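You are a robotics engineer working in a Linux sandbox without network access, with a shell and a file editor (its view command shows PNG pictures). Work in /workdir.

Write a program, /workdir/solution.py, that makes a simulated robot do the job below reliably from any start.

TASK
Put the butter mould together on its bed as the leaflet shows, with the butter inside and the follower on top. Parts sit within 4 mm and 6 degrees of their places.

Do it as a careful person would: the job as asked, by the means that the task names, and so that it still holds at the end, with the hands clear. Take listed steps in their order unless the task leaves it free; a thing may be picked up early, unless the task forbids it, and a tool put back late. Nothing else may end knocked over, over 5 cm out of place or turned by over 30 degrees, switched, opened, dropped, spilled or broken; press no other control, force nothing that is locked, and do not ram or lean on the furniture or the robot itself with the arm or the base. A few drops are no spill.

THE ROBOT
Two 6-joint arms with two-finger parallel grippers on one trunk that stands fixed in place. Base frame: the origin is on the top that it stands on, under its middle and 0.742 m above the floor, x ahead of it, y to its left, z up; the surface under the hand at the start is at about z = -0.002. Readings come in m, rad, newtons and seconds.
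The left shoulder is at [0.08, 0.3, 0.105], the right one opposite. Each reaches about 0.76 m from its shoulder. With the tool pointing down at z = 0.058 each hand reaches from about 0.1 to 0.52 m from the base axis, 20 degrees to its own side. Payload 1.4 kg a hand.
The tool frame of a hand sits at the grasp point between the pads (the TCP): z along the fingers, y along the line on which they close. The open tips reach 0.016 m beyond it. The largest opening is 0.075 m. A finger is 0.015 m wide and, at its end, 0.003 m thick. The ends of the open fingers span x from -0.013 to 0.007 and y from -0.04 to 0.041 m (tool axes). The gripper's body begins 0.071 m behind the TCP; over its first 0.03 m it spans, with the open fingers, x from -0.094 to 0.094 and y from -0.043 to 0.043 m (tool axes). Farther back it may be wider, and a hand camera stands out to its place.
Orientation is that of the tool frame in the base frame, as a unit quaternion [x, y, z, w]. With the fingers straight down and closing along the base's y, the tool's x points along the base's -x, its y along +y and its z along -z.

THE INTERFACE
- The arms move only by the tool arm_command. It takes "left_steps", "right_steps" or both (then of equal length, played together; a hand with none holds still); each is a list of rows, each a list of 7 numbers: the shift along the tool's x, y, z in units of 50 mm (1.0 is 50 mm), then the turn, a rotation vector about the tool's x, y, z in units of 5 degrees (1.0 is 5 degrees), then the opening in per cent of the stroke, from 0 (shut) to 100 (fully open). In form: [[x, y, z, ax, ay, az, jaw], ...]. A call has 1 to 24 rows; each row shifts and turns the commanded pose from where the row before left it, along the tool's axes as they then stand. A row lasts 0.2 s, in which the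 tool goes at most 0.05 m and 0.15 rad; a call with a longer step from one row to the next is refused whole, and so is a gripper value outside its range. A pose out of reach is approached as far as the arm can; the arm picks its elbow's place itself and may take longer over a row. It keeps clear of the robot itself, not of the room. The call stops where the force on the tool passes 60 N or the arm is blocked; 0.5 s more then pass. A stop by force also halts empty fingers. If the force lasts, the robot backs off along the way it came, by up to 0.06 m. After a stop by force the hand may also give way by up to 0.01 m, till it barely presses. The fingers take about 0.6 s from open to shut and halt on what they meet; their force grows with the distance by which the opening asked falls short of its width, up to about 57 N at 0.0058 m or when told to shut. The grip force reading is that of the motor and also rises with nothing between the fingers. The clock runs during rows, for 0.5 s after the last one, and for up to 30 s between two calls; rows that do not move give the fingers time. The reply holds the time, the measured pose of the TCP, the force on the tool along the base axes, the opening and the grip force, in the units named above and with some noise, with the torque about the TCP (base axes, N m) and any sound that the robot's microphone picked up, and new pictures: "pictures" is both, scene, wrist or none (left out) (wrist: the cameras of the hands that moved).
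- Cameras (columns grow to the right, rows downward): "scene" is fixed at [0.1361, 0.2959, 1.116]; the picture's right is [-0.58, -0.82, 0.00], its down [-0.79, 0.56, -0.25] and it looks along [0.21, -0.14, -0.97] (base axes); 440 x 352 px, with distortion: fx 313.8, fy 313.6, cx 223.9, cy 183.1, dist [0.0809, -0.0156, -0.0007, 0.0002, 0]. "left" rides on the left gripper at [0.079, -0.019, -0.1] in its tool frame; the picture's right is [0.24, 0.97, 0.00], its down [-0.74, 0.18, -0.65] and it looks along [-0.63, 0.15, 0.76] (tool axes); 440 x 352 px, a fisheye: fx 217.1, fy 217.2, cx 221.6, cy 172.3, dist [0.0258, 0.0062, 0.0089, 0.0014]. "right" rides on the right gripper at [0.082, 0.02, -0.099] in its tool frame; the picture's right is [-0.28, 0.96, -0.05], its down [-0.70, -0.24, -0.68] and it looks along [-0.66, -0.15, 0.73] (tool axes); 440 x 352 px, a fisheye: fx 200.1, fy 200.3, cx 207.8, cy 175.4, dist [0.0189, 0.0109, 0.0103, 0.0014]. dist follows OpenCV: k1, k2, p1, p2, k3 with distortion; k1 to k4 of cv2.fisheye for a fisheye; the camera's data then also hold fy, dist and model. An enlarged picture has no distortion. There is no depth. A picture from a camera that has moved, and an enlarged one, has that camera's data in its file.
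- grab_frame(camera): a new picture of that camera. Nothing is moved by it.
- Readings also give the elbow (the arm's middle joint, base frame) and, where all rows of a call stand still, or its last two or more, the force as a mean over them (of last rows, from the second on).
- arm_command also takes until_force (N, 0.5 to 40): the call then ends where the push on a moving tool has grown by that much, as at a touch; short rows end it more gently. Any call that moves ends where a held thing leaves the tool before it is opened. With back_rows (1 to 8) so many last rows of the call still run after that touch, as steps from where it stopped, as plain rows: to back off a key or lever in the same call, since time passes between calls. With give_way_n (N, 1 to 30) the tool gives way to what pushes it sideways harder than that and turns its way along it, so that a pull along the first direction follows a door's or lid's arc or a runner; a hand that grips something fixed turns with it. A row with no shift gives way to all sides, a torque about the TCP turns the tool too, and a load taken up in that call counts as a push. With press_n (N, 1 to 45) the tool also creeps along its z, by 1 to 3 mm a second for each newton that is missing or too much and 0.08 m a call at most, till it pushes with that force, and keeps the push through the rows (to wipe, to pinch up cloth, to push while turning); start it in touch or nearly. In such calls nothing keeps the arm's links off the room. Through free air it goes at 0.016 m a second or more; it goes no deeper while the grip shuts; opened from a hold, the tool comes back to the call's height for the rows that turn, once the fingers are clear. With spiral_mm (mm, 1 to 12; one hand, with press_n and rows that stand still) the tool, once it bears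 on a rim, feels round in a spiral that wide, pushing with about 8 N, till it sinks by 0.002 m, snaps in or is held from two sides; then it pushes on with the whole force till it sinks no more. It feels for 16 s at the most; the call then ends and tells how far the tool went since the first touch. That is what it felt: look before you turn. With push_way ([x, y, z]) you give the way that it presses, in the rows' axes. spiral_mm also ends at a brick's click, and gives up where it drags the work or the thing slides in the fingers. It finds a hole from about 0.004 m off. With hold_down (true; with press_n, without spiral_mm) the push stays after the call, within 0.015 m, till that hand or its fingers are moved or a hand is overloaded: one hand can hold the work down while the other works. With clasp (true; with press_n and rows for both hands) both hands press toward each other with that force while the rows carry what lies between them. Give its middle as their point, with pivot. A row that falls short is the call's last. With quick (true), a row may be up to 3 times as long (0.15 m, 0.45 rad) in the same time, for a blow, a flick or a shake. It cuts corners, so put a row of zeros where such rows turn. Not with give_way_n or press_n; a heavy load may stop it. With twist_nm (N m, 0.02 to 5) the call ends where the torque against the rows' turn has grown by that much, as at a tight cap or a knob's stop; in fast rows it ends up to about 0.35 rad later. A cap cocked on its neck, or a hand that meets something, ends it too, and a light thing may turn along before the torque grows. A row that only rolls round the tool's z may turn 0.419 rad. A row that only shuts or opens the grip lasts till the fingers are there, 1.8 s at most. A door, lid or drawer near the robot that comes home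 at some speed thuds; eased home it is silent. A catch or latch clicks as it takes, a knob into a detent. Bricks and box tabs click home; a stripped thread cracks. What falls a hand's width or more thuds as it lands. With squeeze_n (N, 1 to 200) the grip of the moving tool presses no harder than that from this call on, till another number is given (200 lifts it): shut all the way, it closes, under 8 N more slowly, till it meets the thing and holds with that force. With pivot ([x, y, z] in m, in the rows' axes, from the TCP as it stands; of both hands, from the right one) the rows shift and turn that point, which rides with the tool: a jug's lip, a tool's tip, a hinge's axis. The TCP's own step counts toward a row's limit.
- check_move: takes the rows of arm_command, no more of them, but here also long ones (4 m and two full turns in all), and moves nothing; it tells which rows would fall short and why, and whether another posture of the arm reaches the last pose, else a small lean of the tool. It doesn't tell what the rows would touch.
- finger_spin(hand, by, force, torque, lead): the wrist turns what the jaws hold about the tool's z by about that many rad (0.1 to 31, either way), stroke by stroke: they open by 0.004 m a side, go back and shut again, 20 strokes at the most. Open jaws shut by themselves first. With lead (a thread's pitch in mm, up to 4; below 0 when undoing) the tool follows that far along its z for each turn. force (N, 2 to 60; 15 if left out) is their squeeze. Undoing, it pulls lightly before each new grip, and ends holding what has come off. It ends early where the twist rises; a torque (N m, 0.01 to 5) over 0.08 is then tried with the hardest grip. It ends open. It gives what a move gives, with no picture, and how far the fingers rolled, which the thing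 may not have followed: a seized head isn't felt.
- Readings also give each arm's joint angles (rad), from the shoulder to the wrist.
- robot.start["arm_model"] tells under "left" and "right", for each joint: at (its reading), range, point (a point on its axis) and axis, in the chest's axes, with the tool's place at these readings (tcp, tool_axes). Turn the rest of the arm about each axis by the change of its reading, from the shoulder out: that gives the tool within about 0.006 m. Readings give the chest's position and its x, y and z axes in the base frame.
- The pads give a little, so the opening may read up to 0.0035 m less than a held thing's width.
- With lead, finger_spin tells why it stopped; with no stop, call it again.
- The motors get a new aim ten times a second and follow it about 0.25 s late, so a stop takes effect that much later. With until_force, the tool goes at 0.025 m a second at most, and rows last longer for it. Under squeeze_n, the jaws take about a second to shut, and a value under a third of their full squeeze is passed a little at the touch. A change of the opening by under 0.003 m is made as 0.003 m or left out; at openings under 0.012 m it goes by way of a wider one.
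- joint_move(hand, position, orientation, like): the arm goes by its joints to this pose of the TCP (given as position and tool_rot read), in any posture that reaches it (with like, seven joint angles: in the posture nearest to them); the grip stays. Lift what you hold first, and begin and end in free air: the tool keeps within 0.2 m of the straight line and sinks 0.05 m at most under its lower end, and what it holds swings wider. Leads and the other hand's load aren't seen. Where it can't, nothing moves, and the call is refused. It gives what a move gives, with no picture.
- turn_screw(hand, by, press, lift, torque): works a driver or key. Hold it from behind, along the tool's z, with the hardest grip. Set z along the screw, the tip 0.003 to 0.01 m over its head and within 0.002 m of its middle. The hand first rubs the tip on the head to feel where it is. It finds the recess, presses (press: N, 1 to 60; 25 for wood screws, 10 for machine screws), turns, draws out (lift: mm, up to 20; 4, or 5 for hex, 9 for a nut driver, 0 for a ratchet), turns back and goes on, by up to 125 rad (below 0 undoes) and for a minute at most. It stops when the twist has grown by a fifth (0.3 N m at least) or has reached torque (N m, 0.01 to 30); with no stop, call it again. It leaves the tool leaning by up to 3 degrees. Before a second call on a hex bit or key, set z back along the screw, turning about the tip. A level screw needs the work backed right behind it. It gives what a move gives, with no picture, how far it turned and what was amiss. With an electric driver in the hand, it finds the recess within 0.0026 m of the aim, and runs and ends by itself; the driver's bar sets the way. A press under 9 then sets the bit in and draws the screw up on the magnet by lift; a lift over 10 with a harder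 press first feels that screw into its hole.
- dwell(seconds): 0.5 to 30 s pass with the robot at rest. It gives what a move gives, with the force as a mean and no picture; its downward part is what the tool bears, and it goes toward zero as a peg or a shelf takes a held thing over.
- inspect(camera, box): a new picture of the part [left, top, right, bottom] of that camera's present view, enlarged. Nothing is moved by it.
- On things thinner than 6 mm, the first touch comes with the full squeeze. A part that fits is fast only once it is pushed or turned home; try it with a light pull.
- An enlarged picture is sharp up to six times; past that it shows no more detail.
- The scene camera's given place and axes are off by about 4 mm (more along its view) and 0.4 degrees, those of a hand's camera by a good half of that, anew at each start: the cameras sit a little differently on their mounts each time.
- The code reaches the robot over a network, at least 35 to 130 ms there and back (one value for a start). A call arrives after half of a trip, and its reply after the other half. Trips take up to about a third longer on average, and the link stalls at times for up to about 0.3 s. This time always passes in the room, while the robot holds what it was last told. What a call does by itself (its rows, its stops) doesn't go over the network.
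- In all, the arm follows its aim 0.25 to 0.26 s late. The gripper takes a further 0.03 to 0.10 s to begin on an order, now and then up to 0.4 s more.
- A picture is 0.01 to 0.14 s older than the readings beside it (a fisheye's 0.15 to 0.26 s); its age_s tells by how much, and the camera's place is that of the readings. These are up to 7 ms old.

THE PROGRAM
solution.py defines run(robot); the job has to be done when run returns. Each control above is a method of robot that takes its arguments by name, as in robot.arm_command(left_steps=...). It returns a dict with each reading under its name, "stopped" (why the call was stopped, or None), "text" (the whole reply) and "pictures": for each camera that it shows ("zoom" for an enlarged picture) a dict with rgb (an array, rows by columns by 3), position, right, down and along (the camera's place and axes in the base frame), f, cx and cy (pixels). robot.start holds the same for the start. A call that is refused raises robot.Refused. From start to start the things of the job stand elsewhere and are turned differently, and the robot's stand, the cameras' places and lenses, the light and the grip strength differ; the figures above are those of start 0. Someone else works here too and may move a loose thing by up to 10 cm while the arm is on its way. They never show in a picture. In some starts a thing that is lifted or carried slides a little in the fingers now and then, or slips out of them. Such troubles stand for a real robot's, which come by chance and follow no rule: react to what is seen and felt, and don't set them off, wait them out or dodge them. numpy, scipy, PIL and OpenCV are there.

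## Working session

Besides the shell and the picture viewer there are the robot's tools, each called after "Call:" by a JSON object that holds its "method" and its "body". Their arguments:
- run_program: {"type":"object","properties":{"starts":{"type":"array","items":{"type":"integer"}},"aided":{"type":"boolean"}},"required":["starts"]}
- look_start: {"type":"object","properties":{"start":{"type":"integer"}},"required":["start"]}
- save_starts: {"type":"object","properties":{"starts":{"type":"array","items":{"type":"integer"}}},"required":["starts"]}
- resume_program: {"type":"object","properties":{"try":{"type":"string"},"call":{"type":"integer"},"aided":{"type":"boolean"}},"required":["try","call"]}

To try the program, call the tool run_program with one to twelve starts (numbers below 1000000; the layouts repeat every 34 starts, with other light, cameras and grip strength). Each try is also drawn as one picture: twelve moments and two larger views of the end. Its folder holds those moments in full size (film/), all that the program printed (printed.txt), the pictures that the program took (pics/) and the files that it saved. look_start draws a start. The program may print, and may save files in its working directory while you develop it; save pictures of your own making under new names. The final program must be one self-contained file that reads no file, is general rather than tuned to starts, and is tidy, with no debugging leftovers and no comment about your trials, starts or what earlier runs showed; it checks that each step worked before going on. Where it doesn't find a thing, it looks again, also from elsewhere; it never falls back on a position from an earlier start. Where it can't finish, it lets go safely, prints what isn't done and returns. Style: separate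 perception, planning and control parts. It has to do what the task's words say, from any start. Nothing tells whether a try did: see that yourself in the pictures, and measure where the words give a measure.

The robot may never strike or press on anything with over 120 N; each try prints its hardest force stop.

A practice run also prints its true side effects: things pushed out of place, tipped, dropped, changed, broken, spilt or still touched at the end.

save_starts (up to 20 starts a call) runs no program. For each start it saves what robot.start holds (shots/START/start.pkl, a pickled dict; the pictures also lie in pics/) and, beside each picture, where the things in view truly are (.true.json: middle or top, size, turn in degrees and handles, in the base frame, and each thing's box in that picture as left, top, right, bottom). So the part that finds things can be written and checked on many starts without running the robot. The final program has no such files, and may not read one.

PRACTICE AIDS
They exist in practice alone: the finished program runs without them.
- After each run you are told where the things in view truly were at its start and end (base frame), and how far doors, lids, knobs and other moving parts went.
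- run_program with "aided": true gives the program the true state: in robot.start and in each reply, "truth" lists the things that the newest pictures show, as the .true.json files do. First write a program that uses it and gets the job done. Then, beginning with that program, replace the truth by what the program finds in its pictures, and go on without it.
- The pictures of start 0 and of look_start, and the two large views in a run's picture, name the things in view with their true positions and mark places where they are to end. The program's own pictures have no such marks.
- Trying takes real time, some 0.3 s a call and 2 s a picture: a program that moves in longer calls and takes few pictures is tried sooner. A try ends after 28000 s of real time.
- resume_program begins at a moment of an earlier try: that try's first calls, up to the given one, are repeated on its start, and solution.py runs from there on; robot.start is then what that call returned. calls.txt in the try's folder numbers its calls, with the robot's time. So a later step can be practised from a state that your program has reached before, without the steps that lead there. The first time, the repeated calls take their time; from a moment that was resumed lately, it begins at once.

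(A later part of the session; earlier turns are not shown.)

```bash
cd /workdir && sed -n 96,257p src/d_vision.py; grep -n "def cast" -A26 src/b_shapes.py; grep -n "^def gaps_to" -A40 src/b_shapes.py; grep -n "^def norm" -B3 -A8 src/a_head.py
```

```text
    PEAKS = 6

    def __init__(self, picture, bodies, others, gap=3.0):
        self.picture, self.bodies = picture, bodies
        eye, found = picture.eye, []
        for i, body in enumerate(bodies):
            world = body.world
            points, tangents = body.shape.edges(apply(inverse(world), eye))
            found.append(np.column_stack([apply(world, points), tangents @ world[:3, :3].T, np.full(len(points), i)]))
        rows = np.concatenate(found)
        pixels = picture.project(rows[:, :3])
        keep = picture.shows(pixels) & (norm(np.cross(unit(rows[:, :3] - eye), rows[:, 3:6])) > 0.15)
        rows, pixels = rows[keep], pixels[keep]
        everything = list(bodies) + [body for body in others if body not in bodies] + picture.robot
        rays = rows[:, :3] - eye
        keep = np.flatnonzero(cast(everything, eye, rays)[0] < 1 + 0.6 * MM / norm(rays))
        keep = keep[np.unique(np.rint(pixels[keep] / gap) @ (1, 4096), return_index=True)[1]]
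        rows, pixels = rows[keep], pixels[keep]
        along = unit(picture.project(rows[:, :3] + 0.1 * MM * rows[:, 3:6]) - pixels)
        normals = along[:, ::-1] * (1, -1)
        beside = np.concatenate([pixels + step * normals for step in (-1.5, 1.5)])
        sides = cast(everything, eye, picture.rays(beside))[1].reshape(2, -1)
        fingers = np.array([body.kind == "finger" for body in bodies])[rows[:, 6].astype(int)]
        keep = (sides == ROBOT).sum(0) == fingers
        self.points, self.owner = rows[keep, :3], rows[keep, 6].astype(int)
        self.pixels, self.normals, self.along, self.sides = pixels[keep], normals[keep], along[keep], sides[:, keep]

    def slopes(self, frames):
        """How far each edge point moves across its edge, in pixels, for a twist of each frame."""
        steps = self.picture.project(self.points[:, None] + 0.01 * MM * np.eye(3)) - self.pixels[:, None]
        pull = (steps * self.normals[:, None]).sum(2) / (0.01 * MM)
        columns = []
        for frame in frames:
            world = frame.world
            sign = np.array([frame in body.lineage() for body in self.bodies], float)[self.owner]
            sign = (sign - (frame in self.picture.frame.lineage()))[:, None]
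            columns += [sign * (pull @ world[:3, :3]), sign * (np.cross(self.points - world[:3, 3], pull) @ world[:3, :3])]
        return np.concatenate(columns, 1)

    def search(self, reach):
        """The offsets and merits of the best edges within reach pixels across each edge point."""
        steps = np.arange(-reach - 3, reach + 4)
        track = self.pixels[:, None] + steps[:, None] * self.normals[:, None]
        strips = [sample(self.picture.smooth, track + k * self.along[:, None]) for k in (-1.5, 0, 1.5)]
        mean = sum(strips) / 3
        shiny = ((self.sides == BRASS).sum(0) == 1)[:, None, None]      # only warmth tells where brass ends
        level = np.where(shiny, mean, ndimage.uniform_filter1d(mean, 9, axis=1)) + 10
        rise, heed = np.gradient(mean, axis=1), np.where(shiny, (0, 1, 0), 1).astype(np.float32)
        across = (rise / level) @ TINT_AXES.T * heed
        inward = np.where(self.sides[1] == BRASS, 1, -1)[:, None, None]
        across = np.where(shiny, inward * ndimage.maximum_filter1d(inward * across, 5, axis=1), across)
        slant = norm(((strips[2] - strips[0]) / 3 / level) @ TINT_AXES.T * heed)
        strength, sharp = norm(across), norm(rise @ TINT_AXES.T)
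        merit = np.clip(strength - 0.006, 0, None) / (strength + 0.025)
        merit *= np.clip(1.3 - 1.5 * slant / (strength + 0.005), 0, 1) * self.picture.shows(track)
        change = TINTS[self.sides[1]] - TINTS[self.sides[0]]
        agree = (unit(across) * unit(change)[:, None]).sum(2)
        merit *= np.where(norm(change)[:, None] > 0.25, np.clip(0.6 + 0.7 * agree, 0.12, 1), 0.7)
        before, here, after = sharp[:, 2:-4], sharp[:, 3:-3], sharp[:, 4:-2]
        merit = merit[:, 3:-3] * ((here > before) & (here >= after))
        offset = steps[3:-3] + np.clip((after - before) / np.maximum(4 * here - 2 * (before + after), 1e-6), -1, 1)
        best = np.argsort(-merit, 1)[:, :min(self.PEAKS, reach)]
        return np.take_along_axis(offset, best, 1), np.take_along_axis(merit, best, 1)


def spread(shifts, turns):
    """The covariance of a pose from its standard deviations in mm and degrees."""
    return np.diag(np.concatenate([np.broadcast_to(shifts, 3) * MM, np.broadcast_to(turns, 3) * DEG]) ** 2)


class Fit:
    """Moves free frames until the bodies' edges lie on the edges in the pictures.

    free maps each frame to the covariance of its present pose. The unknowns are counted in
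    standard deviations, so that this prior knowledge weighs in as a plain sum of squares.
    """

    WEIGHT = 0.35

    def __init__(self, pictures, bodies, others, free):
        self.pictures, self.bodies, self.others = pictures, list(bodies), others
        self.frames = list(free)
        self.first = [frame.local for frame in self.frames]
        self.basis = np.zeros((6 * len(free), 6 * len(free)))
        for i, covariance in enumerate(free.values()):
            values, vectors = np.linalg.eigh(covariance)
            self.basis[6 * i:6 * i + 6, 6 * i:6 * i + 6] = vectors * np.sqrt(np.maximum(values, 0))
        self.basis = self.basis[:, np.abs(self.basis).max(0) > 1e-9]
        self.state = np.zeros(self.basis.shape[1])
        self.stiffness = np.eye(len(self.state))

    def gather(self, gap, reach=None):
        self.outlines = [Outline(picture, self.bodies, self.others, gap) for picture in self.pictures]
        self.slopes = np.concatenate([outline.slopes(self.frames) for outline in self.outlines]) @ self.basis
        if reach is None:
            reach = int(np.clip(2.5 * np.percentile(norm(self.slopes), 85), 5, 45)) if len(self.slopes) else 5
        offsets, merits = zip(*[outline.search(reach) for outline in self.outlines])
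        self.offsets, self.merits = np.concatenate(offsets).astype(np.float32), np.concatenate(merits).astype(np.float32)
        self.owner = np.concatenate([outline.owner for outline in self.outlines])
        self.gathered = self.state
        return reach

    def pulls(self, states, blur):
        misses = self.offsets.T[:, None] - ((states - self.gathered) @ self.slopes.T).astype(np.float32)
        return misses, self.merits.T[:, None] * np.exp(misses ** 2 * np.float32(-0.5 / blur ** 2))

    def scores(self, states, blur):
        return self.pulls(states, blur)[1].max(0).sum(1) - 0.5 * (states ** 2).sum(1)

    def descend(self, states, blur, rounds):
        size = len(self.state)
        squares = (self.slopes[:, :, None] * self.slopes[:, None]).reshape(-1, size * size)
        for _ in range(rounds):
            misses, weights = self.pulls(states, blur)
            weight = weights.max(0) * self.WEIGHT / min(blur, 2.0) ** 2
            miss = (weights ** 2 * misses).sum(0) / ((weights ** 2).sum(0) + 1e-12)
            stiffness = (weight @ squares).reshape(-1, size, size) + np.eye(size)
            states = states + np.linalg.solve(stiffness, ((weight * miss) @ self.slopes - states)[..., None])[..., 0]
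        self.stiffness = stiffness[0]
        return states

    def adopt(self, state):
        self.state = state
        for frame, first, twist in zip(self.frames, self.first, (self.basis @ state).reshape(-1, 6)):
            frame.local = nudged(first, twist)

    def resume(self):
        """Goes on from where other fits have moved the frames to."""
        twists = np.concatenate([twist_between(first, frame.local) for first, frame in zip(self.first, self.frames)])
        self.adopt(np.linalg.lstsq(self.basis, twists, rcond=None)[0])
        return self

    def undo(self):
        self.adopt(0 * self.state)

    def search(self, tries=400):
        """Looks through all poses that the prior allows."""
        blur = max(self.gather(6.0) / 6, 1.5)
        states = np.random.default_rng(0).normal(size=(tries, len(self.state))) * np.linspace(0.2, 1.2, tries)[:, None]
        states = np.vstack([self.state, states[np.argsort(-self.scores(states, blur))[:24]]])
        while blur > 1.1:
            states = self.descend(states, blur, 3)
            blur *= 0.65
        self.adopt(states[np.argmax(self.scores(states, 1.3))])
        return self

    def refine(self, blurs=(2.0, 1.0)):
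        for blur in blurs:
            self.gather(3.0, 5)
            self.adopt(self.descend(self.descend(self.state[None], blur, 4), 0.8 * blur, 4)[0])
        return self

    def support(self, *bodies):
        """How well the edges of these bodies, or of all, were found (0 to 1), and how many points tell so."""
        merit = self.pulls(self.state[None], 1.0)[1].max(0)[0]
        if bodies:
            merit = merit[np.isin(self.owner, [self.bodies.index(body) for body in bodies])]
        return merit.sum() / max(len(merit), 1), len(merit)

    def covariance(self, frame):
        rows = self.basis[6 * self.frames.index(frame):][:6]
        return rows @ np.linalg.inv(self.stiffness) @ rows.T
142:    def cast(self, eye, rays):
143-        """For each ray, one over the length to its first hit (0 for none) and the material there."""
144-        near, material = np.zeros(len(rays)), np.zeros(len(rays), int)
145-        to_centre = self.centre - eye
146-        aimed = np.flatnonzero(norm(np.cross(unit(rays), to_centre)) < self.radius)
147-        height = self.planes[:, :3] @ eye + self.planes[:, 3]
148-        front = height > 0
149-        solids = np.intersect1d(self.owners[front], self.owners[~front])
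150-        if len(aimed) and len(solids):
151-            bounds = []
152-            for side, pick in ((front, np.minimum), (~front, np.maximum)):
153-                side = side & np.isin(self.owners, solids)
154-                slopes = (self.planes[side, :3] / -height[side, None]).astype(np.float32)
155-                bounds.append(pick.reduceat(slopes @ rays[aimed].T.astype(np.float32),
156-                                            np.searchsorted(self.owners[side], solids)))
157-            hits = np.where(bounds[0] > np.maximum(bounds[1], 0), bounds[0], 0)
158-            near[aimed], material[aimed] = hits.max(0), self.materials[solids[hits.argmax(0)]]
159-        return near, material
160-
161-    @functools.cache
162-    def aspects(self, ways=200, count=32):
163-        """Directions all round, the size seen from each, and points: in the silhouette, on edges, and on along those."""
164-        up, angles = np.linspace(-1, 1, 2 * ways + 1)[1::2], np.arange(ways) * 2.39996
165-        ways = np.column_stack([np.sqrt(1 - up ** 2) * np.cos(angles), np.sqrt(1 - up ** 2) * np.sin(angles), up])
166-        disc = np.sqrt(np.linspace(0, 1, 900)) * np.exp(2.39996j * np.arange(900)) * self.radius
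167-        sizes, points = [], []
168-        for way in ways:
219:def gaps_to(blocks, points):
220-    """The distance of each point from the nearest box; below zero inside."""
221-    beyond = np.abs(points[:, None] - np.float32(blocks.mean(2))) - np.float32(np.ptp(blocks, axis=2) / 2)
222-    outside = np.maximum(beyond, 0)
223-    inside = np.minimum(np.maximum(np.maximum(beyond[..., 0], beyond[..., 1]), beyond[..., 2]), 0)
224-    return (np.sqrt(np.einsum("pbi,pbi->pb", outside, outside)) + inside).min(1)
225-
226-
227-def dots(shape, spacing=0.025, upward=None):
228-    """A grid of points through each of a shape's blocks; it may have another spacing upward."""
229-    return np.concatenate([np.stack(np.meshgrid(*(np.linspace(low, high, int((high - low) / step) + 2) for (low, high), step
230-                                                  in zip(block, (spacing, spacing, upward or spacing)))), -1).reshape(-1, 3)
231-                           for block in shape.blocks])
232-
233-
234-def gaps_between(bodies, points):
235-    """The distance of each point from the nearest of the bodies."""
236-    return np.min([gaps_to(body.shape.blocks, apply(inverse(body.world), points)) for body in bodies], 0)
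38-    return v / np.maximum(np.linalg.norm(v, axis=-1, keepdims=True), 1e-12)
39-
40-
41:def norm(v):
42-    return np.linalg.norm(v, axis=-1)
43-
44-
45-def wrap(angle):
46-    return (angle + np.pi) % (2 * np.pi) - np.pi
47-
48-
49-def pose(rotation=None, position=(0, 0, 0)):
```

```bash
cd /workdir && wc -l src/*.py && cat mk.sh build.py && df -h . && free -m && ls runs | tail -20
```

```text
   184 src/a_head.py
   236 src/b_shapes.py
   219 src/c_kit.py
   257 src/d_vision.py
   323 src/e_search.py
   516 src/f_scene.py
   159 src/g_room.py
   483 src/h_route.py
   159 src/i_control.py
   387 src/j_job.py
  2923 total
#!/bin/bash
# usage: mk.sh '{"resume":"runs/../ck_0123.pkl","until":"end"}'
cd /workdir; echo "${1:-{\}}" > cfg.json; cat src/*.py dev/harness.py dev/main.py > solution.py; python -c "import ast;ast.parse(open('solution.py').read())"
import glob,re,ast
text=''.join(open(f).read() for f in sorted(glob.glob('/workdir/src/*.py')))
out=[l for l in text.split('\n') if not re.match(r'\s*(if .*: )?debug(_save)?\(',l)]
text='\n'.join(out).rstrip()+'\n\n\ndef run(robot):\n    Job(robot).run()\n'
ast.parse(text);assert 'debug' not in text and 'REC' not in text
open('/workdir/solution.py','w').write(text);print(len(out),'lines')
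Filesystem      Size  Used Avail Use% Mounted on
/dev/vda        252G   13G   69G  16% /
               total        used        free      shared  buff/cache   available
Mem:            3984         323        3377          13         509        3661
Swap:              0           0           0
021_start342
021_start346
022_start342
022_start346
023_start342
024_start342
025_start343
025_start345
025_start347
026_start349
026_start351
026_start352
026_start353
026_start354
026_start355
026_start356
026_start357
026_start358
026_start359
026_start360
```

```bash
cd /workdir && cat src/a_head.py src/b_shapes.py src/d_vision.py
```

```text
"""Assembles the butter mould: sides, ends, tie bars, pins, butter, follower.

The file has five parts: geometry and models, perception, planning, control, and the job itself.
Poses are 4x4 matrices, lengths are metres and angles radians unless a name says otherwise.
"""
import contextlib
import functools
import itertools

import cv2
import numpy as np
from scipy import ndimage, optimize
from scipy.spatial import ConvexHull
from scipy.spatial.distance import cdist
from scipy.spatial.transform import Rotation

cv2.setNumThreads(1)

MM = 0.001
DEG = np.pi / 180
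UP = np.array([0.0, 0.0, 1.0])
HANDS = ("left", "right")


class Trouble(Exception):
    """A step did not work."""


MISHAPS = (Trouble, ValueError, IndexError, ArithmeticError, cv2.error)     # a picture may also defeat the arithmetic


# ======================================================================================
# Geometry
# ======================================================================================

def unit(v):
    v = np.asarray(v, float)
    return v / np.maximum(np.linalg.norm(v, axis=-1, keepdims=True), 1e-12)


def norm(v):
    return np.linalg.norm(v, axis=-1)


def wrap(angle):
    return (angle + np.pi) % (2 * np.pi) - np.pi


def pose(rotation=None, position=(0, 0, 0)):
    out = np.eye(4)
    if rotation is not None:
        out[:3, :3] = rotation
    out[:3, 3] = position
    return out


def shift(x=0.0, y=0.0, z=0.0):
    return pose(None, (x, y, z))


def turn(x=0.0, y=0.0, z=0.0):
    return pose(cv2.Rodrigues(np.array([x, y, z], float))[0])


def inverse(t):
    out = np.zeros_like(t)
    back = np.swapaxes(t[..., :3, :3], -1, -2)
    out[..., :3, :3] = back
    out[..., :3, 3] = -np.einsum("...ij,...j->...i", back, t[..., :3, 3])
    out[..., 3, 3] = 1
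    return out


def apply(t, points):
    return np.asarray(points, float) @ t[:3, :3].T + t[:3, 3]


def rotvec(rotation):
    return Rotation.from_matrix(rotation[..., :3, :3]).as_rotvec()


def nudged(t, twist):
    """The pose shifted by twist[:3] and turned by twist[3:] in its own axes."""
    return t @ shift(*twist[:3]) @ turn(*twist[3:])


def twist_between(a, b):
    """The twist for which nudged(a, twist) is b."""
    step = inverse(a) @ b
    return np.concatenate([step[..., :3, 3], rotvec(step)], axis=-1)


def size_of(twist, lever=0.12):
    """The larger of a twist's shift and of how far it turns the end of a lever."""
    return max(norm(twist[:3]), lever * norm(twist[3:]))


def blend(a, b, share):
    return nudged(a, twist_between(a, b) * share)


def carry(t):
    """The matrix that turns a twist of the pose t into the same motion of the frame it is given in."""
    out = np.zeros((6, 6))
    out[:3, :3] = out[3:, 3:] = t[:3, :3]
    out[:3, 3:] = np.cross(t[:3, 3], t[:3, :3].T).T
    return out


def heading(t):
    return np.arctan2(t[1, 0], t[0, 0])


def lean(t):
    """The angle between the pose's z axis and the vertical."""
    return np.arccos(np.clip(t[2, 2], -1, 1))


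def axis_turns(axis, angles):
    """Rotation matrices about the x (0), y (1) or z (2) axis."""
    i, j = (axis + 1) % 3, (axis + 2) % 3
    out = np.zeros(np.shape(angles) + (3, 3))
    out[..., axis, axis] = 1
    out[..., i, i] = out[..., j, j] = np.cos(angles)
    out[..., j, i] = np.sin(angles)
    out[..., i, j] = -np.sin(angles)
    return out


class Kinematics:
    """One arm. Its joints are swing, shoulder, elbow, wrist pitch, wrist yaw and roll."""

    SHOULDER_OUT, SHOULDER_HEIGHT = 0.02, 0.105
    UPPER, FORE, FORE_BEND, WRIST = 0.264, 0.25224, 0.24017, 0.074
    TOOL = np.array([0.0441, 0.0, 0.16625])
    LOW = np.array([-2.58, -1.535, 0.30, -1.535, -1.535, -2.059])
    HIGH = np.array([2.58, 2.059, 3.05, 1.535, 1.535, 2.059])

    def __init__(self, hand):
        self.side = 1 if hand == "left" else -1
        self.foot = np.array([0.06, 0.3 * self.side, 0.0])

    def chain(self, q):
        """Shoulder, elbow, wrist pitch and wrist yaw points, and the tool pose."""
        q = np.asarray(q, float)
        out = np.stack([np.cos(q[..., 0]), np.sin(q[..., 0]), 0 * q[..., 0]], -1)
        points = [self.foot + self.SHOULDER_OUT * out + self.SHOULDER_HEIGHT * UP]
        pitch = q[..., 1] + q[..., 2] + q[..., 3]
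        links = ((self.UPPER, q[..., 1]), (self.FORE, q[..., 1] + q[..., 2] - self.FORE_BEND), (self.WRIST, pitch))
        for length, angle in links:
            points.append(points[-1] + length * (np.sin(angle)[..., None] * out + np.cos(angle)[..., None] * UP))
        tool = np.zeros(q.shape[:-1] + (4, 4))
        tool[..., :3, :3] = (axis_turns(2, q[..., 0]) @ axis_turns(1, pitch)
                             @ axis_turns(0, q[..., 4]) @ axis_turns(2, q[..., 5]))
        tool[..., :3, 3] = points[-1] + tool[..., :3, :3] @ self.TOOL
        tool[..., 3, 3] = 1
        return np.stack(points, -2), tool

    def forward(self, q):
        return self.chain(q)[1]

    def jacobian(self, q):
        """The tool's twist for a turn of each joint, as columns."""
        return twist_between(self.forward(q), self.forward(q + 1e-5 * np.eye(6))).T / 1e-5

    def solve(self, tool):
        """Joint angles for tool poses; margin() tells whether the arm can take them."""
        wrist = tool[..., :3, 3] - tool[..., :3, :3] @ self.TOOL - self.foot
        swing = np.arctan2(wrist[..., 1], wrist[..., 0])
        r = axis_turns(2, -swing) @ tool[..., :3, :3]
        pitch = np.arctan2(r[..., 0, 2], r[..., 2, 2]) % (2 * np.pi)
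        yaw = -np.arcsin(np.clip(r[..., 1, 2], -1, 1))
        roll = np.arctan2(r[..., 1, 0], r[..., 1, 1])
        out = norm(wrist[..., :2]) - self.SHOULDER_OUT - self.WRIST * np.sin(pitch)
        up = wrist[..., 2] - self.SHOULDER_HEIGHT - self.WRIST * np.cos(pitch)
        cosine = (out ** 2 + up ** 2 - self.UPPER ** 2 - self.FORE ** 2) / (2 * self.UPPER * self.FORE)
        bend = np.arccos(np.clip(cosine, -1, 1)) - np.maximum(cosine - 1, 0)
        shoulder = np.arctan2(out, up) - np.arctan2(self.FORE * np.sin(bend), self.UPPER + self.FORE * np.cos(bend))
        elbow = bend + self.FORE_BEND
        return np.stack([swing, shoulder, elbow, pitch - shoulder - elbow, yaw, roll], -1)

    def margin(self, q):
        """The angle left to the nearest joint limit; negative where out of reach."""
        return np.minimum(q - self.LOW, self.HIGH - q).min(-1)


# ======================================================================================
# Models of the things
# ======================================================================================

TABLE, WALNUT, MAPLE, TEAK, BRASS, BUTTER, BEECH, WHITE, HOLE, ROBOT = range(10)
TINTS, TINT_SPREADS = np.array([       # counted from the table's tint
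    [(0.0, 0.0, 0.0), (0.3, 0.055, 0.028)], [(-0.5, 0.3, 0.16), (0.33, 0.2, 0.09)],
    [(-0.15, 0.53, 0.03), (0.4, 0.2, 0.1)], [(-0.55, 0.55, 0.19), (0.4, 0.27, 0.12)],
    [(-0.35, 0.7, -0.07), (0.45, 0.35, 0.1)], [(0.35, 0.44, -0.16), (0.25, 0.2, 0.07)],
    [(0.0, 0.46, 0.04), (0.35, 0.16, 0.09)], [(0.5, -0.1, -0.03), (0.2, 0.12, 0.06)],
    [(-1.2, 0.0, 0.05), (0.4, 0.2, 0.1)], [(-0.8, -0.35, -0.03), (0.4, 0.2, 0.1)]], np.float32).transpose(1, 0, 2)
TINT_AXES = np.array([(0.25, 0.35, 0.15), (0.95, 0.07, -0.87), (0.825, -1.2, 0.375)], np.float32)


def tint(rgb):
    """Lightness, warmth and redness; their differences do not depend on exposure or colour cast."""
    return np.log(np.asarray(rgb, np.float32) + 10) @ TINT_AXES.T


class Hue:
    """The tints that a material may have; once a thing has been seen closely, they are known better."""

    def __init__(self, material):
        self.material, self.mean, self.spread, self.sightings = material, TINTS[material], TINT_SPREADS[material], 0

    def learn(self, tints):
        self.sightings += 1
        self.mean = self.mean + (np.median(tints, 0) - self.mean) * np.float32((0.6, 0.8, 1)) / self.sightings
        self.spread = TINT_SPREADS[self.material] * np.float32((1, 1, 1) if self.material == BRASS else (1, 0.9, 0.5))

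    def suits(self, tints, mean=None):
        """The logarithm of each tint's likelihood."""
        if self.material == BRASS:       # it cannot have too little blue
            tints = tints - np.maximum(tints[..., 1:2] - 0.9, 0) * TINT_AXES[:, 2] / TINT_AXES[1, 2]
        sharpness = np.log(TINT_SPREADS[self.material] / self.spread).sum()
        return sharpness - 0.5 * norm((tints - (self.mean if mean is None else mean)) / self.spread) ** 2


class Shape:
    """Convex solids, given in mm, with sample points along the edges that a camera can see."""

    def __init__(self, scale=1.0, spacing=1.5):
        self.mm, self.spacing = scale * MM, spacing
        self.hulls, self.materials, self.planes, self.lines, self.blocks = [], [], [], [], []

    def line(self, a, b, radius=(0, 0), outward=(0, 0, 0), hand=0, crease=False):
        """An edge. With a radius it is the outline of a rounded part, on one hand of its core."""
        a, b = np.array(a, float), np.array(b, float)
        count = max(1, int(norm(b - a) / self.spacing))
        for share in (np.arange(count) + 0.5) / count:
            self.lines.append([*(a + share * (b - a)), *unit(b - a), radius[0] + share * (radius[1] - radius[0]),
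                               *outward, hand, crease])

    def ring(self, x, y, z, radius):
        for a in np.linspace(0, 2 * np.pi, int(2 * np.pi * radius / self.spacing) + 4, endpoint=False):
            c, s = np.cos(a), np.sin(a)
            self.lines.append([x + radius * c, y + radius * s, z, -s, c, 0, 0, 0, 0, 0, 0, 0])

    def solid(self, points, material, edges=True):
        hull = ConvexHull(np.array(points, float))
        self.hulls.append(hull.points[hull.vertices] * self.mm)
        self.materials.append(material)
        self.planes.append(np.unique(hull.equations.round(5), axis=0))
        for i, j in [(i, j) for i, near in enumerate(hull.neighbors) for j in near if edges and i < j]:
            if hull.equations[i, :3] @ hull.equations[j, :3] < 0.8:
                self.line(*hull.points[np.intersect1d(hull.simplices[i], hull.simplices[j])], crease=True)

    def box(self, spans, material, cuts=(), edges=True):
        """A box given by its three spans, less the boxes in cuts."""
        pieces = [np.array(spans, float)]
        for cut in np.array(cuts, float):
            left = []
            for piece in pieces:
                if (piece[:, 0] >= cut[:, 1]).any() or (piece[:, 1] <= cut[:, 0]).any():
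                    left.append(piece)
                    continue
                for axis, end in itertools.product((1, 0, 2), (0, 1)):
                    if piece[axis, 0] < cut[axis, end] < piece[axis, 1]:
                        left.append(piece.copy())
                        left[-1][axis, 1 - end] = piece[axis, end] = cut[axis, end]
            pieces = left
        for piece in pieces:
            self.solid(list(itertools.product(*piece)), material, edges)

    def rounded_box(self, spans, radius, material):
        core = np.array(spans, float) + (radius, -radius)
        corners = np.array(list(itertools.product(*core)))
        signs = np.array(list(itertools.product((-1, 1), repeat=3)))
        self.solid(np.concatenate([corners + signs * way * radius for way in np.eye(3)]), material, False)
        for i, j in itertools.combinations(range(8), 2):
            if signs[i] @ signs[j] == 1:
                for hand in (-1, 0, 1):
                    self.line(corners[i], corners[j], (radius, radius), unit(signs[i] + signs[j]), hand)

    def turned(self, profile, material, x=0.0, y=0.0, rings=()):
        """A convex round part on an upright axis, from its (height, radius) profile."""
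        angles = np.arange(12) * np.pi / 6
        self.solid([(x + r * np.cos(a), y + r * np.sin(a), z) for z, r in profile for a in angles], material, False)
        for (z0, r0), (z1, r1) in zip(profile, profile[1:]):
            for hand in (-1, 1) if abs(z1 - z0) > 3 else ():
                self.line((x, y, z0), (x, y, z1), (r0, r1), hand=hand)
        for i in rings:
            self.ring(x, y, *profile[i])

    def hole(self, x, y, z, radius):
        self.turned([(z - 1, radius), (z + 0.05, radius)], HOLE, x, y, rings=[1])

    def finish(self, *blocks):
        """Packs the shape for use; blocks are the boxes that a hand has to keep off."""
        rows = np.array(self.lines, float).reshape(-1, 12)
        rows = rows[np.unique((rows[:, [0, 1, 2, 10]] * (1, 1, 1, 9) / self.spacing * 1.5).round(), axis=0,
                              return_index=True)[1]]
        across = unit(np.cross(rows[:, 3:6], (0.21, 0.47, 0.86)))
        filled = 0
        for a in np.arange(8) * np.pi / 4:
            probe = rows[:, :3] + 0.3 * (np.cos(a) * across + np.sin(a) * np.cross(rows[:, 3:6], across))
            filled = filled + np.any([(probe @ p[:, :3].T + p[:, 3]).max(1, initial=-9) < 0 for p in self.planes], 0)
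        rows = rows[(rows[:, 11] == 0) | ((filled != 4) & (filled != 8))]
        self.cores, self.tangents, self.radii = rows[:, :3] * self.mm, rows[:, 3:6], rows[:, 6] * self.mm
        self.outwards, self.hands = rows[:, 7:10], rows[:, 10]
        self.owners = np.concatenate([np.full(len(p), i) for i, p in enumerate(self.planes)])
        self.planes = np.concatenate(self.planes) * (1, 1, 1, self.mm) + (0, 0, 0, 0.02 * MM)
        self.materials, self.hue = np.array(self.materials), Hue(self.materials[0])
        self.corners = np.concatenate(self.hulls)
        self.centre = (self.corners.min(0) + self.corners.max(0)) / 2
        self.radius = norm(self.corners - self.centre).max()
        self.blocks = np.array(blocks, float).reshape(-1, 3, 2) * self.mm
        return self

    def edges(self, eye):
        """Edge points and their directions as seen from a point, hidden ones included."""
        sight = unit(self.cores - eye)
        aside = unit(np.cross(self.tangents, sight)) * self.hands[:, None]
        bevel = norm(self.outwards) > 0
        facing = np.where(self.hands == 0, -(sight * self.outwards).sum(1) - 0.1, (aside * self.outwards).sum(1))
        keep = ~bevel | (facing > 0.707)
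        points = self.cores + self.radii[:, None] * np.where(self.hands[:, None] == 0, self.outwards, aside)
        return points[keep], self.tangents[keep]

    def cast(self, eye, rays):
        """For each ray, one over the length to its first hit (0 for none) and the material there."""
        near, material = np.zeros(len(rays)), np.zeros(len(rays), int)
        to_centre = self.centre - eye
        aimed = np.flatnonzero(norm(np.cross(unit(rays), to_centre)) < self.radius)
        height = self.planes[:, :3] @ eye + self.planes[:, 3]
        front = height > 0
        solids = np.intersect1d(self.owners[front], self.owners[~front])
        if len(aimed) and len(solids):
            bounds = []
            for side, pick in ((front, np.minimum), (~front, np.maximum)):
                side = side & np.isin(self.owners, solids)
                slopes = (self.planes[side, :3] / -height[side, None]).astype(np.float32)
< truncated lines 339-390 >
...ve not shown it where it should be."""

    misses = 0

    def __init__(self, kind, shape, local=None, parent=None):
        super().__init__(local, parent)
        self.kind, self.shape = kind, shape

    @property
    def centre(self):
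        return apply(self.world, self.shape.centre)


def gaps_to(blocks, points):
    """The distance of each point from the nearest box; below zero inside."""
    beyond = np.abs(points[:, None] - np.float32(blocks.mean(2))) - np.float32(np.ptp(blocks, axis=2) / 2)
    outside = np.maximum(beyond, 0)
    inside = np.minimum(np.maximum(np.maximum(beyond[..., 0], beyond[..., 1]), beyond[..., 2]), 0)
    return (np.sqrt(np.einsum("pbi,pbi->pb", outside, outside)) + inside).min(1)


def dots(shape, spacing=0.025, upward=None):
    """A grid of points through each of a shape's blocks; it may have another spacing upward."""
    return np.concatenate([np.stack(np.meshgrid(*(np.linspace(low, high, int((high - low) / step) + 2) for (low, high), step
                                                  in zip(block, (spacing, spacing, upward or spacing)))), -1).reshape(-1, 3)
                           for block in shape.blocks])


def gaps_between(bodies, points):
    """The distance of each point from the nearest of the bodies."""
    return np.min([gaps_to(body.shape.blocks, apply(inverse(body.world), points)) for body in bodies], 0)


# ======================================================================================
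# Perception
# ======================================================================================

class Picture:
    """One picture with its lens; frame is the camera's pose, robot lists the solids that may be in its way."""

    table = np.zeros(3)     # the table's tint
    ground = None           # how well each pixel suits what is known to be there

    def __init__(self, data, frame, robot=()):
        self.rgb, self.frame, self.robot = np.ascontiguousarray(data["rgb"]), frame, list(robot)
        self.focal = np.array([data["f"], data.get("fy", data["f"])])
        self.middle = np.array([data["cx"], data["cy"]]) - 0.5
        self.fisheye = data.get("model") == "fisheye"
        self.dist = np.array(data.get("dist", np.zeros(4)), float)[:4 if self.fisheye else 2]
        self.size = np.array(self.rgb.shape[1::-1])
        self.smooth = cv2.GaussianBlur(self.rgb.astype(np.float32), (0, 0), 0.7)
        self.valid = np.zeros(self.rgb.shape[:2], bool)
        self.valid[2:-2, 2:-2] = True
        if self.fisheye:
            rows, columns = np.indices(self.valid.shape)
            self.valid &= np.hypot(columns - self.middle[0], rows - self.middle[1]) < 1.02 * self.focal[0]

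    @staticmethod
    def placed(data):
        """The camera pose that comes with a picture."""
        axes = np.stack([data["right"], data["down"], data["along"]], 1)
        return pose(Rotation.from_matrix(axes).as_matrix(), data["position"])

    def reduced(self, times):
        rgb = cv2.resize(self.rgb, None, fx=1 / times, fy=1 / times, interpolation=cv2.INTER_AREA)
        (f, fy), (cx, cy) = self.focal / times, (self.middle + 0.5) / times
        lens = dict(f=f, fy=fy, cx=cx, cy=cy, dist=self.dist, model="fisheye" if self.fisheye else None)
        return Picture(dict(lens, rgb=rgb), self.frame, self.robot)

    def bent(self, r):
        return r * (1 + sum(k * r ** (2 * i + 2) for i, k in enumerate(self.dist)))

    def project(self, points):
        p = apply(inverse(self.frame.world), points)
        aside = np.maximum(np.hypot(p[..., 0], p[..., 1]), 1e-9)
        if self.fisheye:
            r = np.minimum(np.arctan2(aside, p[..., 2]), 1.8)
        else:
            r = np.minimum(aside / np.maximum(p[..., 2], 1e-6), 1.3 if self.dist.any() else 20)
        return self.middle + self.focal * p[..., :2] * (self.bent(r) / aside)[..., None]

    def rays(self, pixels):
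        flat = (np.asarray(pixels, float) - self.middle) / self.focal
        r = seen = np.maximum(norm(flat), 1e-9)
        for _ in range(5):
            r = r * seen / self.bent(r)
        angle = r if self.fisheye else np.arctan(r)
        local = np.concatenate([flat * (np.sin(angle) / seen)[..., None], np.cos(angle)[..., None]], -1)
        return local @ self.frame.world[:3, :3].T

    @property
    def eye(self):
        return self.frame.world[:3, 3]

    def on_level(self, pixels, height):
        """Where the pixels' rays meet a level plane; far away if they do not."""
        rays = self.rays(pixels)
        return self.eye + rays * ((height - self.eye[2]) / np.minimum(rays[..., 2], -1e-3))[..., None]

    def shows(self, pixels):
        at = np.clip(np.rint(pixels), 0, self.size - 1).astype(int)
        return self.valid[at[..., 1], at[..., 0]]


def sample(image, pixels):
    """Interpolates an image at an array of pixel positions."""
    flat = np.asarray(pixels, np.float32).reshape(-1, 2)
    grid = np.concatenate([flat, np.zeros((512 - len(flat) % 512, 2), np.float32)]).reshape(-1, 512, 2)
    values = cv2.remap(image, grid, None, cv2.INTER_LINEAR, borderMode=cv2.BORDER_REPLICATE)
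    return values.reshape((-1,) + image.shape[2:])[:len(flat)].reshape(np.shape(pixels)[:-1] + image.shape[2:])


def cast(bodies, eye, rays):
    """For each ray, one over the length to its first hit, the material and the index of the body (or -1)."""
    near, material, which = np.zeros(len(rays)), np.full(len(rays), TABLE), np.full(len(rays), -1)
    for i, body in enumerate(bodies):
        back = inverse(body.world)
        hit, stuff = body.shape.cast(apply(back, eye), rays @ back[:3, :3].T)
        first = hit > near
        near[first], material[first], which[first] = hit[first], stuff[first], i
    return near, material, which


class Outline:
    """The edges of some bodies that a picture should show, and the edges found beside them."""

    PEAKS = 6

    def __init__(self, picture, bodies, others, gap=3.0):
        self.picture, self.bodies = picture, bodies
        eye, found = picture.eye, []
        for i, body in enumerate(bodies):
            world = body.world
            points, tangents = body.shape.edges(apply(inverse(world), eye))
            found.append(np.column_stack([apply(world, points), tangents @ world[:3, :3].T, np.full(len(points), i)]))
        rows = np.concatenate(found)
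        pixels = picture.project(rows[:, :3])
        keep = picture.shows(pixels) & (norm(np.cross(unit(rows[:, :3] - eye), rows[:, 3:6])) > 0.15)
        rows, pixels = rows[keep], pixels[keep]
        everything = list(bodies) + [body for body in others if body not in bodies] + picture.robot
        rays = rows[:, :3] - eye
        keep = np.flatnonzero(cast(everything, eye, rays)[0] < 1 + 0.6 * MM / norm(rays))
        keep = keep[np.unique(np.rint(pixels[keep] / gap) @ (1, 4096), return_index=True)[1]]
        rows, pixels = rows[keep], pixels[keep]
        along = unit(picture.project(rows[:, :3] + 0.1 * MM * rows[:, 3:6]) - pixels)
        normals = along[:, ::-1] * (1, -1)
        beside = np.concatenate([pixels + step * normals for step in (-1.5, 1.5)])
        sides = cast(everything, eye, picture.rays(beside))[1].reshape(2, -1)
        fingers = np.array([body.kind == "finger" for body in bodies])[rows[:, 6].astype(int)]
        keep = (sides == ROBOT).sum(0) == fingers
        self.points, self.owner = rows[keep, :3], rows[keep, 6].astype(int)
        self.pixels, self.normals, self.along, self.sides = pixels[keep], normals[keep], along[keep], sides[:, keep]

    def slopes(self, frames):
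        """How far each edge point moves across its edge, in pixels, for a twist of each frame."""
        steps = self.picture.project(self.points[:, None] + 0.01 * MM * np.eye(3)) - self.pixels[:, None]
        pull = (steps * self.normals[:, None]).sum(2) / (0.01 * MM)
        columns = []
        for frame in frames:
            world = frame.world
            sign = np.array([frame in body.lineage() for body in self.bodies], float)[self.owner]
            sign = (sign - (frame in self.picture.frame.lineage()))[:, None]
            columns += [sign * (pull @ world[:3, :3]), sign * (np.cross(self.points - world[:3, 3], pull) @ world[:3, :3])]
        return np.concatenate(columns, 1)

    def search(self, reach):
        """The offsets and merits of the best edges within reach pixels across each edge point."""
        steps = np.arange(-reach - 3, reach + 4)
        track = self.pixels[:, None] + steps[:, None] * self.normals[:, None]
        strips = [sample(self.picture.smooth, track + k * self.along[:, None]) for k in (-1.5, 0, 1.5)]
        mean = sum(strips) / 3
        shiny = ((self.sides == BRASS).sum(0) == 1)[:, None, None]      # only warmth tells where brass ends
        level = np.where(shiny, mean, ndimage.uniform_filter1d(mean, 9, axis=1)) + 10
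        rise, heed = np.gradient(mean, axis=1), np.where(shiny, (0, 1, 0), 1).astype(np.float32)
        across = (rise / level) @ TINT_AXES.T * heed
        inward = np.where(self.sides[1] == BRASS, 1, -1)[:, None, None]
        across = np.where(shiny, inward * ndimage.maximum_filter1d(inward * across, 5, axis=1), across)
        slant = norm(((strips[2] - strips[0]) / 3 / level) @ TINT_AXES.T * heed)
        strength, sharp = norm(across), norm(rise @ TINT_AXES.T)
        merit = np.clip(strength - 0.006, 0, None) / (strength + 0.025)
        merit *= np.clip(1.3 - 1.5 * slant / (strength + 0.005), 0, 1) * self.picture.shows(track)
        change = TINTS[self.sides[1]] - TINTS[self.sides[0]]
        agree = (unit(across) * unit(change)[:, None]).sum(2)
        merit *= np.where(norm(change)[:, None] > 0.25, np.clip(0.6 + 0.7 * agree, 0.12, 1), 0.7)
        before, here, after = sharp[:, 2:-4], sharp[:, 3:-3], sharp[:, 4:-2]
        merit = merit[:, 3:-3] * ((here > before) & (here >= after))
        offset = steps[3:-3] + np.clip((after - before) / np.maximum(4 * here - 2 * (before + after), 1e-6), -1, 1)
        best = np.argsort(-merit, 1)[:, :min(self.PEAKS, reach)]
        return np.take_along_axis(offset, best, 1), np.take_along_axis(merit, best, 1)


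def spread(shifts, turns):
    """The covariance of a pose from its standard deviations in mm and degrees."""
    return np.diag(np.concatenate([np.broadcast_to(shifts, 3) * MM, np.broadcast_to(turns, 3) * DEG]) ** 2)


class Fit:
    """Moves free frames until the bodies' edges lie on the edges in the pictures.

    free maps each frame to the covariance of its present pose. The unknowns are counted in
    standard deviations, so that this prior knowledge weighs in as a plain sum of squares.
    """

    WEIGHT = 0.35

    def __init__(self, pictures, bodies, others, free):
        self.pictures, self.bodies, self.others = pictures, list(bodies), others
        self.frames = list(free)
        self.first = [frame.local for frame in self.frames]
        self.basis = np.zeros((6 * len(free), 6 * len(free)))
        for i, covariance in enumerate(free.values()):
            values, vectors = np.linalg.eigh(covariance)
            self.basis[6 * i:6 * i + 6, 6 * i:6 * i + 6] = vectors * np.sqrt(np.maximum(values, 0))
        self.basis = self.basis[:, np.abs(self.basis).max(0) > 1e-9]
        self.state = np.zeros(self.basis.shape[1])
        self.stiffness = np.eye(len(self.state))

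    def gather(self, gap, reach=None):
        self.outlines = [Outline(picture, self.bodies, self.others, gap) for picture in self.pictures]
        self.slopes = np.concatenate([outline.slopes(self.frames) for outline in self.outlines]) @ self.basis
        if reach is None:
            reach = int(np.clip(2.5 * np.percentile(norm(self.slopes), 85), 5, 45)) if len(self.slopes) else 5
        offsets, merits = zip(*[outline.search(reach) for outline in self.outlines])
        self.offsets, self.merits = np.concatenate(offsets).astype(np.float32), np.concatenate(merits).astype(np.float32)
        self.owner = np.concatenate([outline.owner for outline in self.outlines])
        self.gathered = self.state
        return reach

    def pulls(self, states, blur):
        misses = self.offsets.T[:, None] - ((states - self.gathered) @ self.slopes.T).astype(np.float32)
        return misses, self.merits.T[:, None] * np.exp(misses ** 2 * np.float32(-0.5 / blur ** 2))

    def scores(self, states, blur):
        return self.pulls(states, blur)[1].max(0).sum(1) - 0.5 * (states ** 2).sum(1)

    def descend(self, states, blur, rounds):
        size = len(self.state)
        squares = (self.slopes[:, :, None] * self.slopes[:, None]).reshape(-1, size * size)
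        for _ in range(rounds):
            misses, weights = self.pulls(states, blur)
            weight = weights.max(0) * self.WEIGHT / min(blur, 2.0) ** 2
            miss = (weights ** 2 * misses).sum(0) / ((weights ** 2).sum(0) + 1e-12)
            stiffness = (weight @ squares).reshape(-1, size, size) + np.eye(size)
            states = states + np.linalg.solve(stiffness, ((weight * miss) @ self.slopes - states)[..., None])[..., 0]
        self.stiffness = stiffness[0]
        return states

    def adopt(self, state):
        self.state = state
        for frame, first, twist in zip(self.frames, self.first, (self.basis @ state).reshape(-1, 6)):
            frame.local = nudged(first, twist)

    def resume(self):
        """Goes on from where other fits have moved the frames to."""
        twists = np.concatenate([twist_between(first, frame.local) for first, frame in zip(self.first, self.frames)])
        self.adopt(np.linalg.lstsq(self.basis, twists, rcond=None)[0])
        return self

    def undo(self):
        self.adopt(0 * self.state)

    def search(self, tries=400):
        """Looks through all poses that the prior allows."""
        blur = max(self.gather(6.0) / 6, 1.5)
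        states = np.random.default_rng(0).normal(size=(tries, len(self.state))) * np.linspace(0.2, 1.2, tries)[:, None]
        states = np.vstack([self.state, states[np.argsort(-self.scores(states, blur))[:24]]])
        while blur > 1.1:
            states = self.descend(states, blur, 3)
            blur *= 0.65
        self.adopt(states[np.argmax(self.scores(states, 1.3))])
        return self

    def refine(self, blurs=(2.0, 1.0)):
        for blur in blurs:
            self.gather(3.0, 5)
            self.adopt(self.descend(self.descend(self.state[None], blur, 4), 0.8 * blur, 4)[0])
        return self

    def support(self, *bodies):
        """How well the edges of these bodies, or of all, were found (0 to 1), and how many points tell so."""
        merit = self.pulls(self.state[None], 1.0)[1].max(0)[0]
        if bodies:
            merit = merit[np.isin(self.owner, [self.bodies.index(body) for body in bodies])]
        return merit.sum() / max(len(merit), 1), len(merit)

    def covariance(self, frame):
        rows = self.basis[6 * self.frames.index(frame):][:6]
        return rows @ np.linalg.inv(self.stiffness) @ rows.T
```

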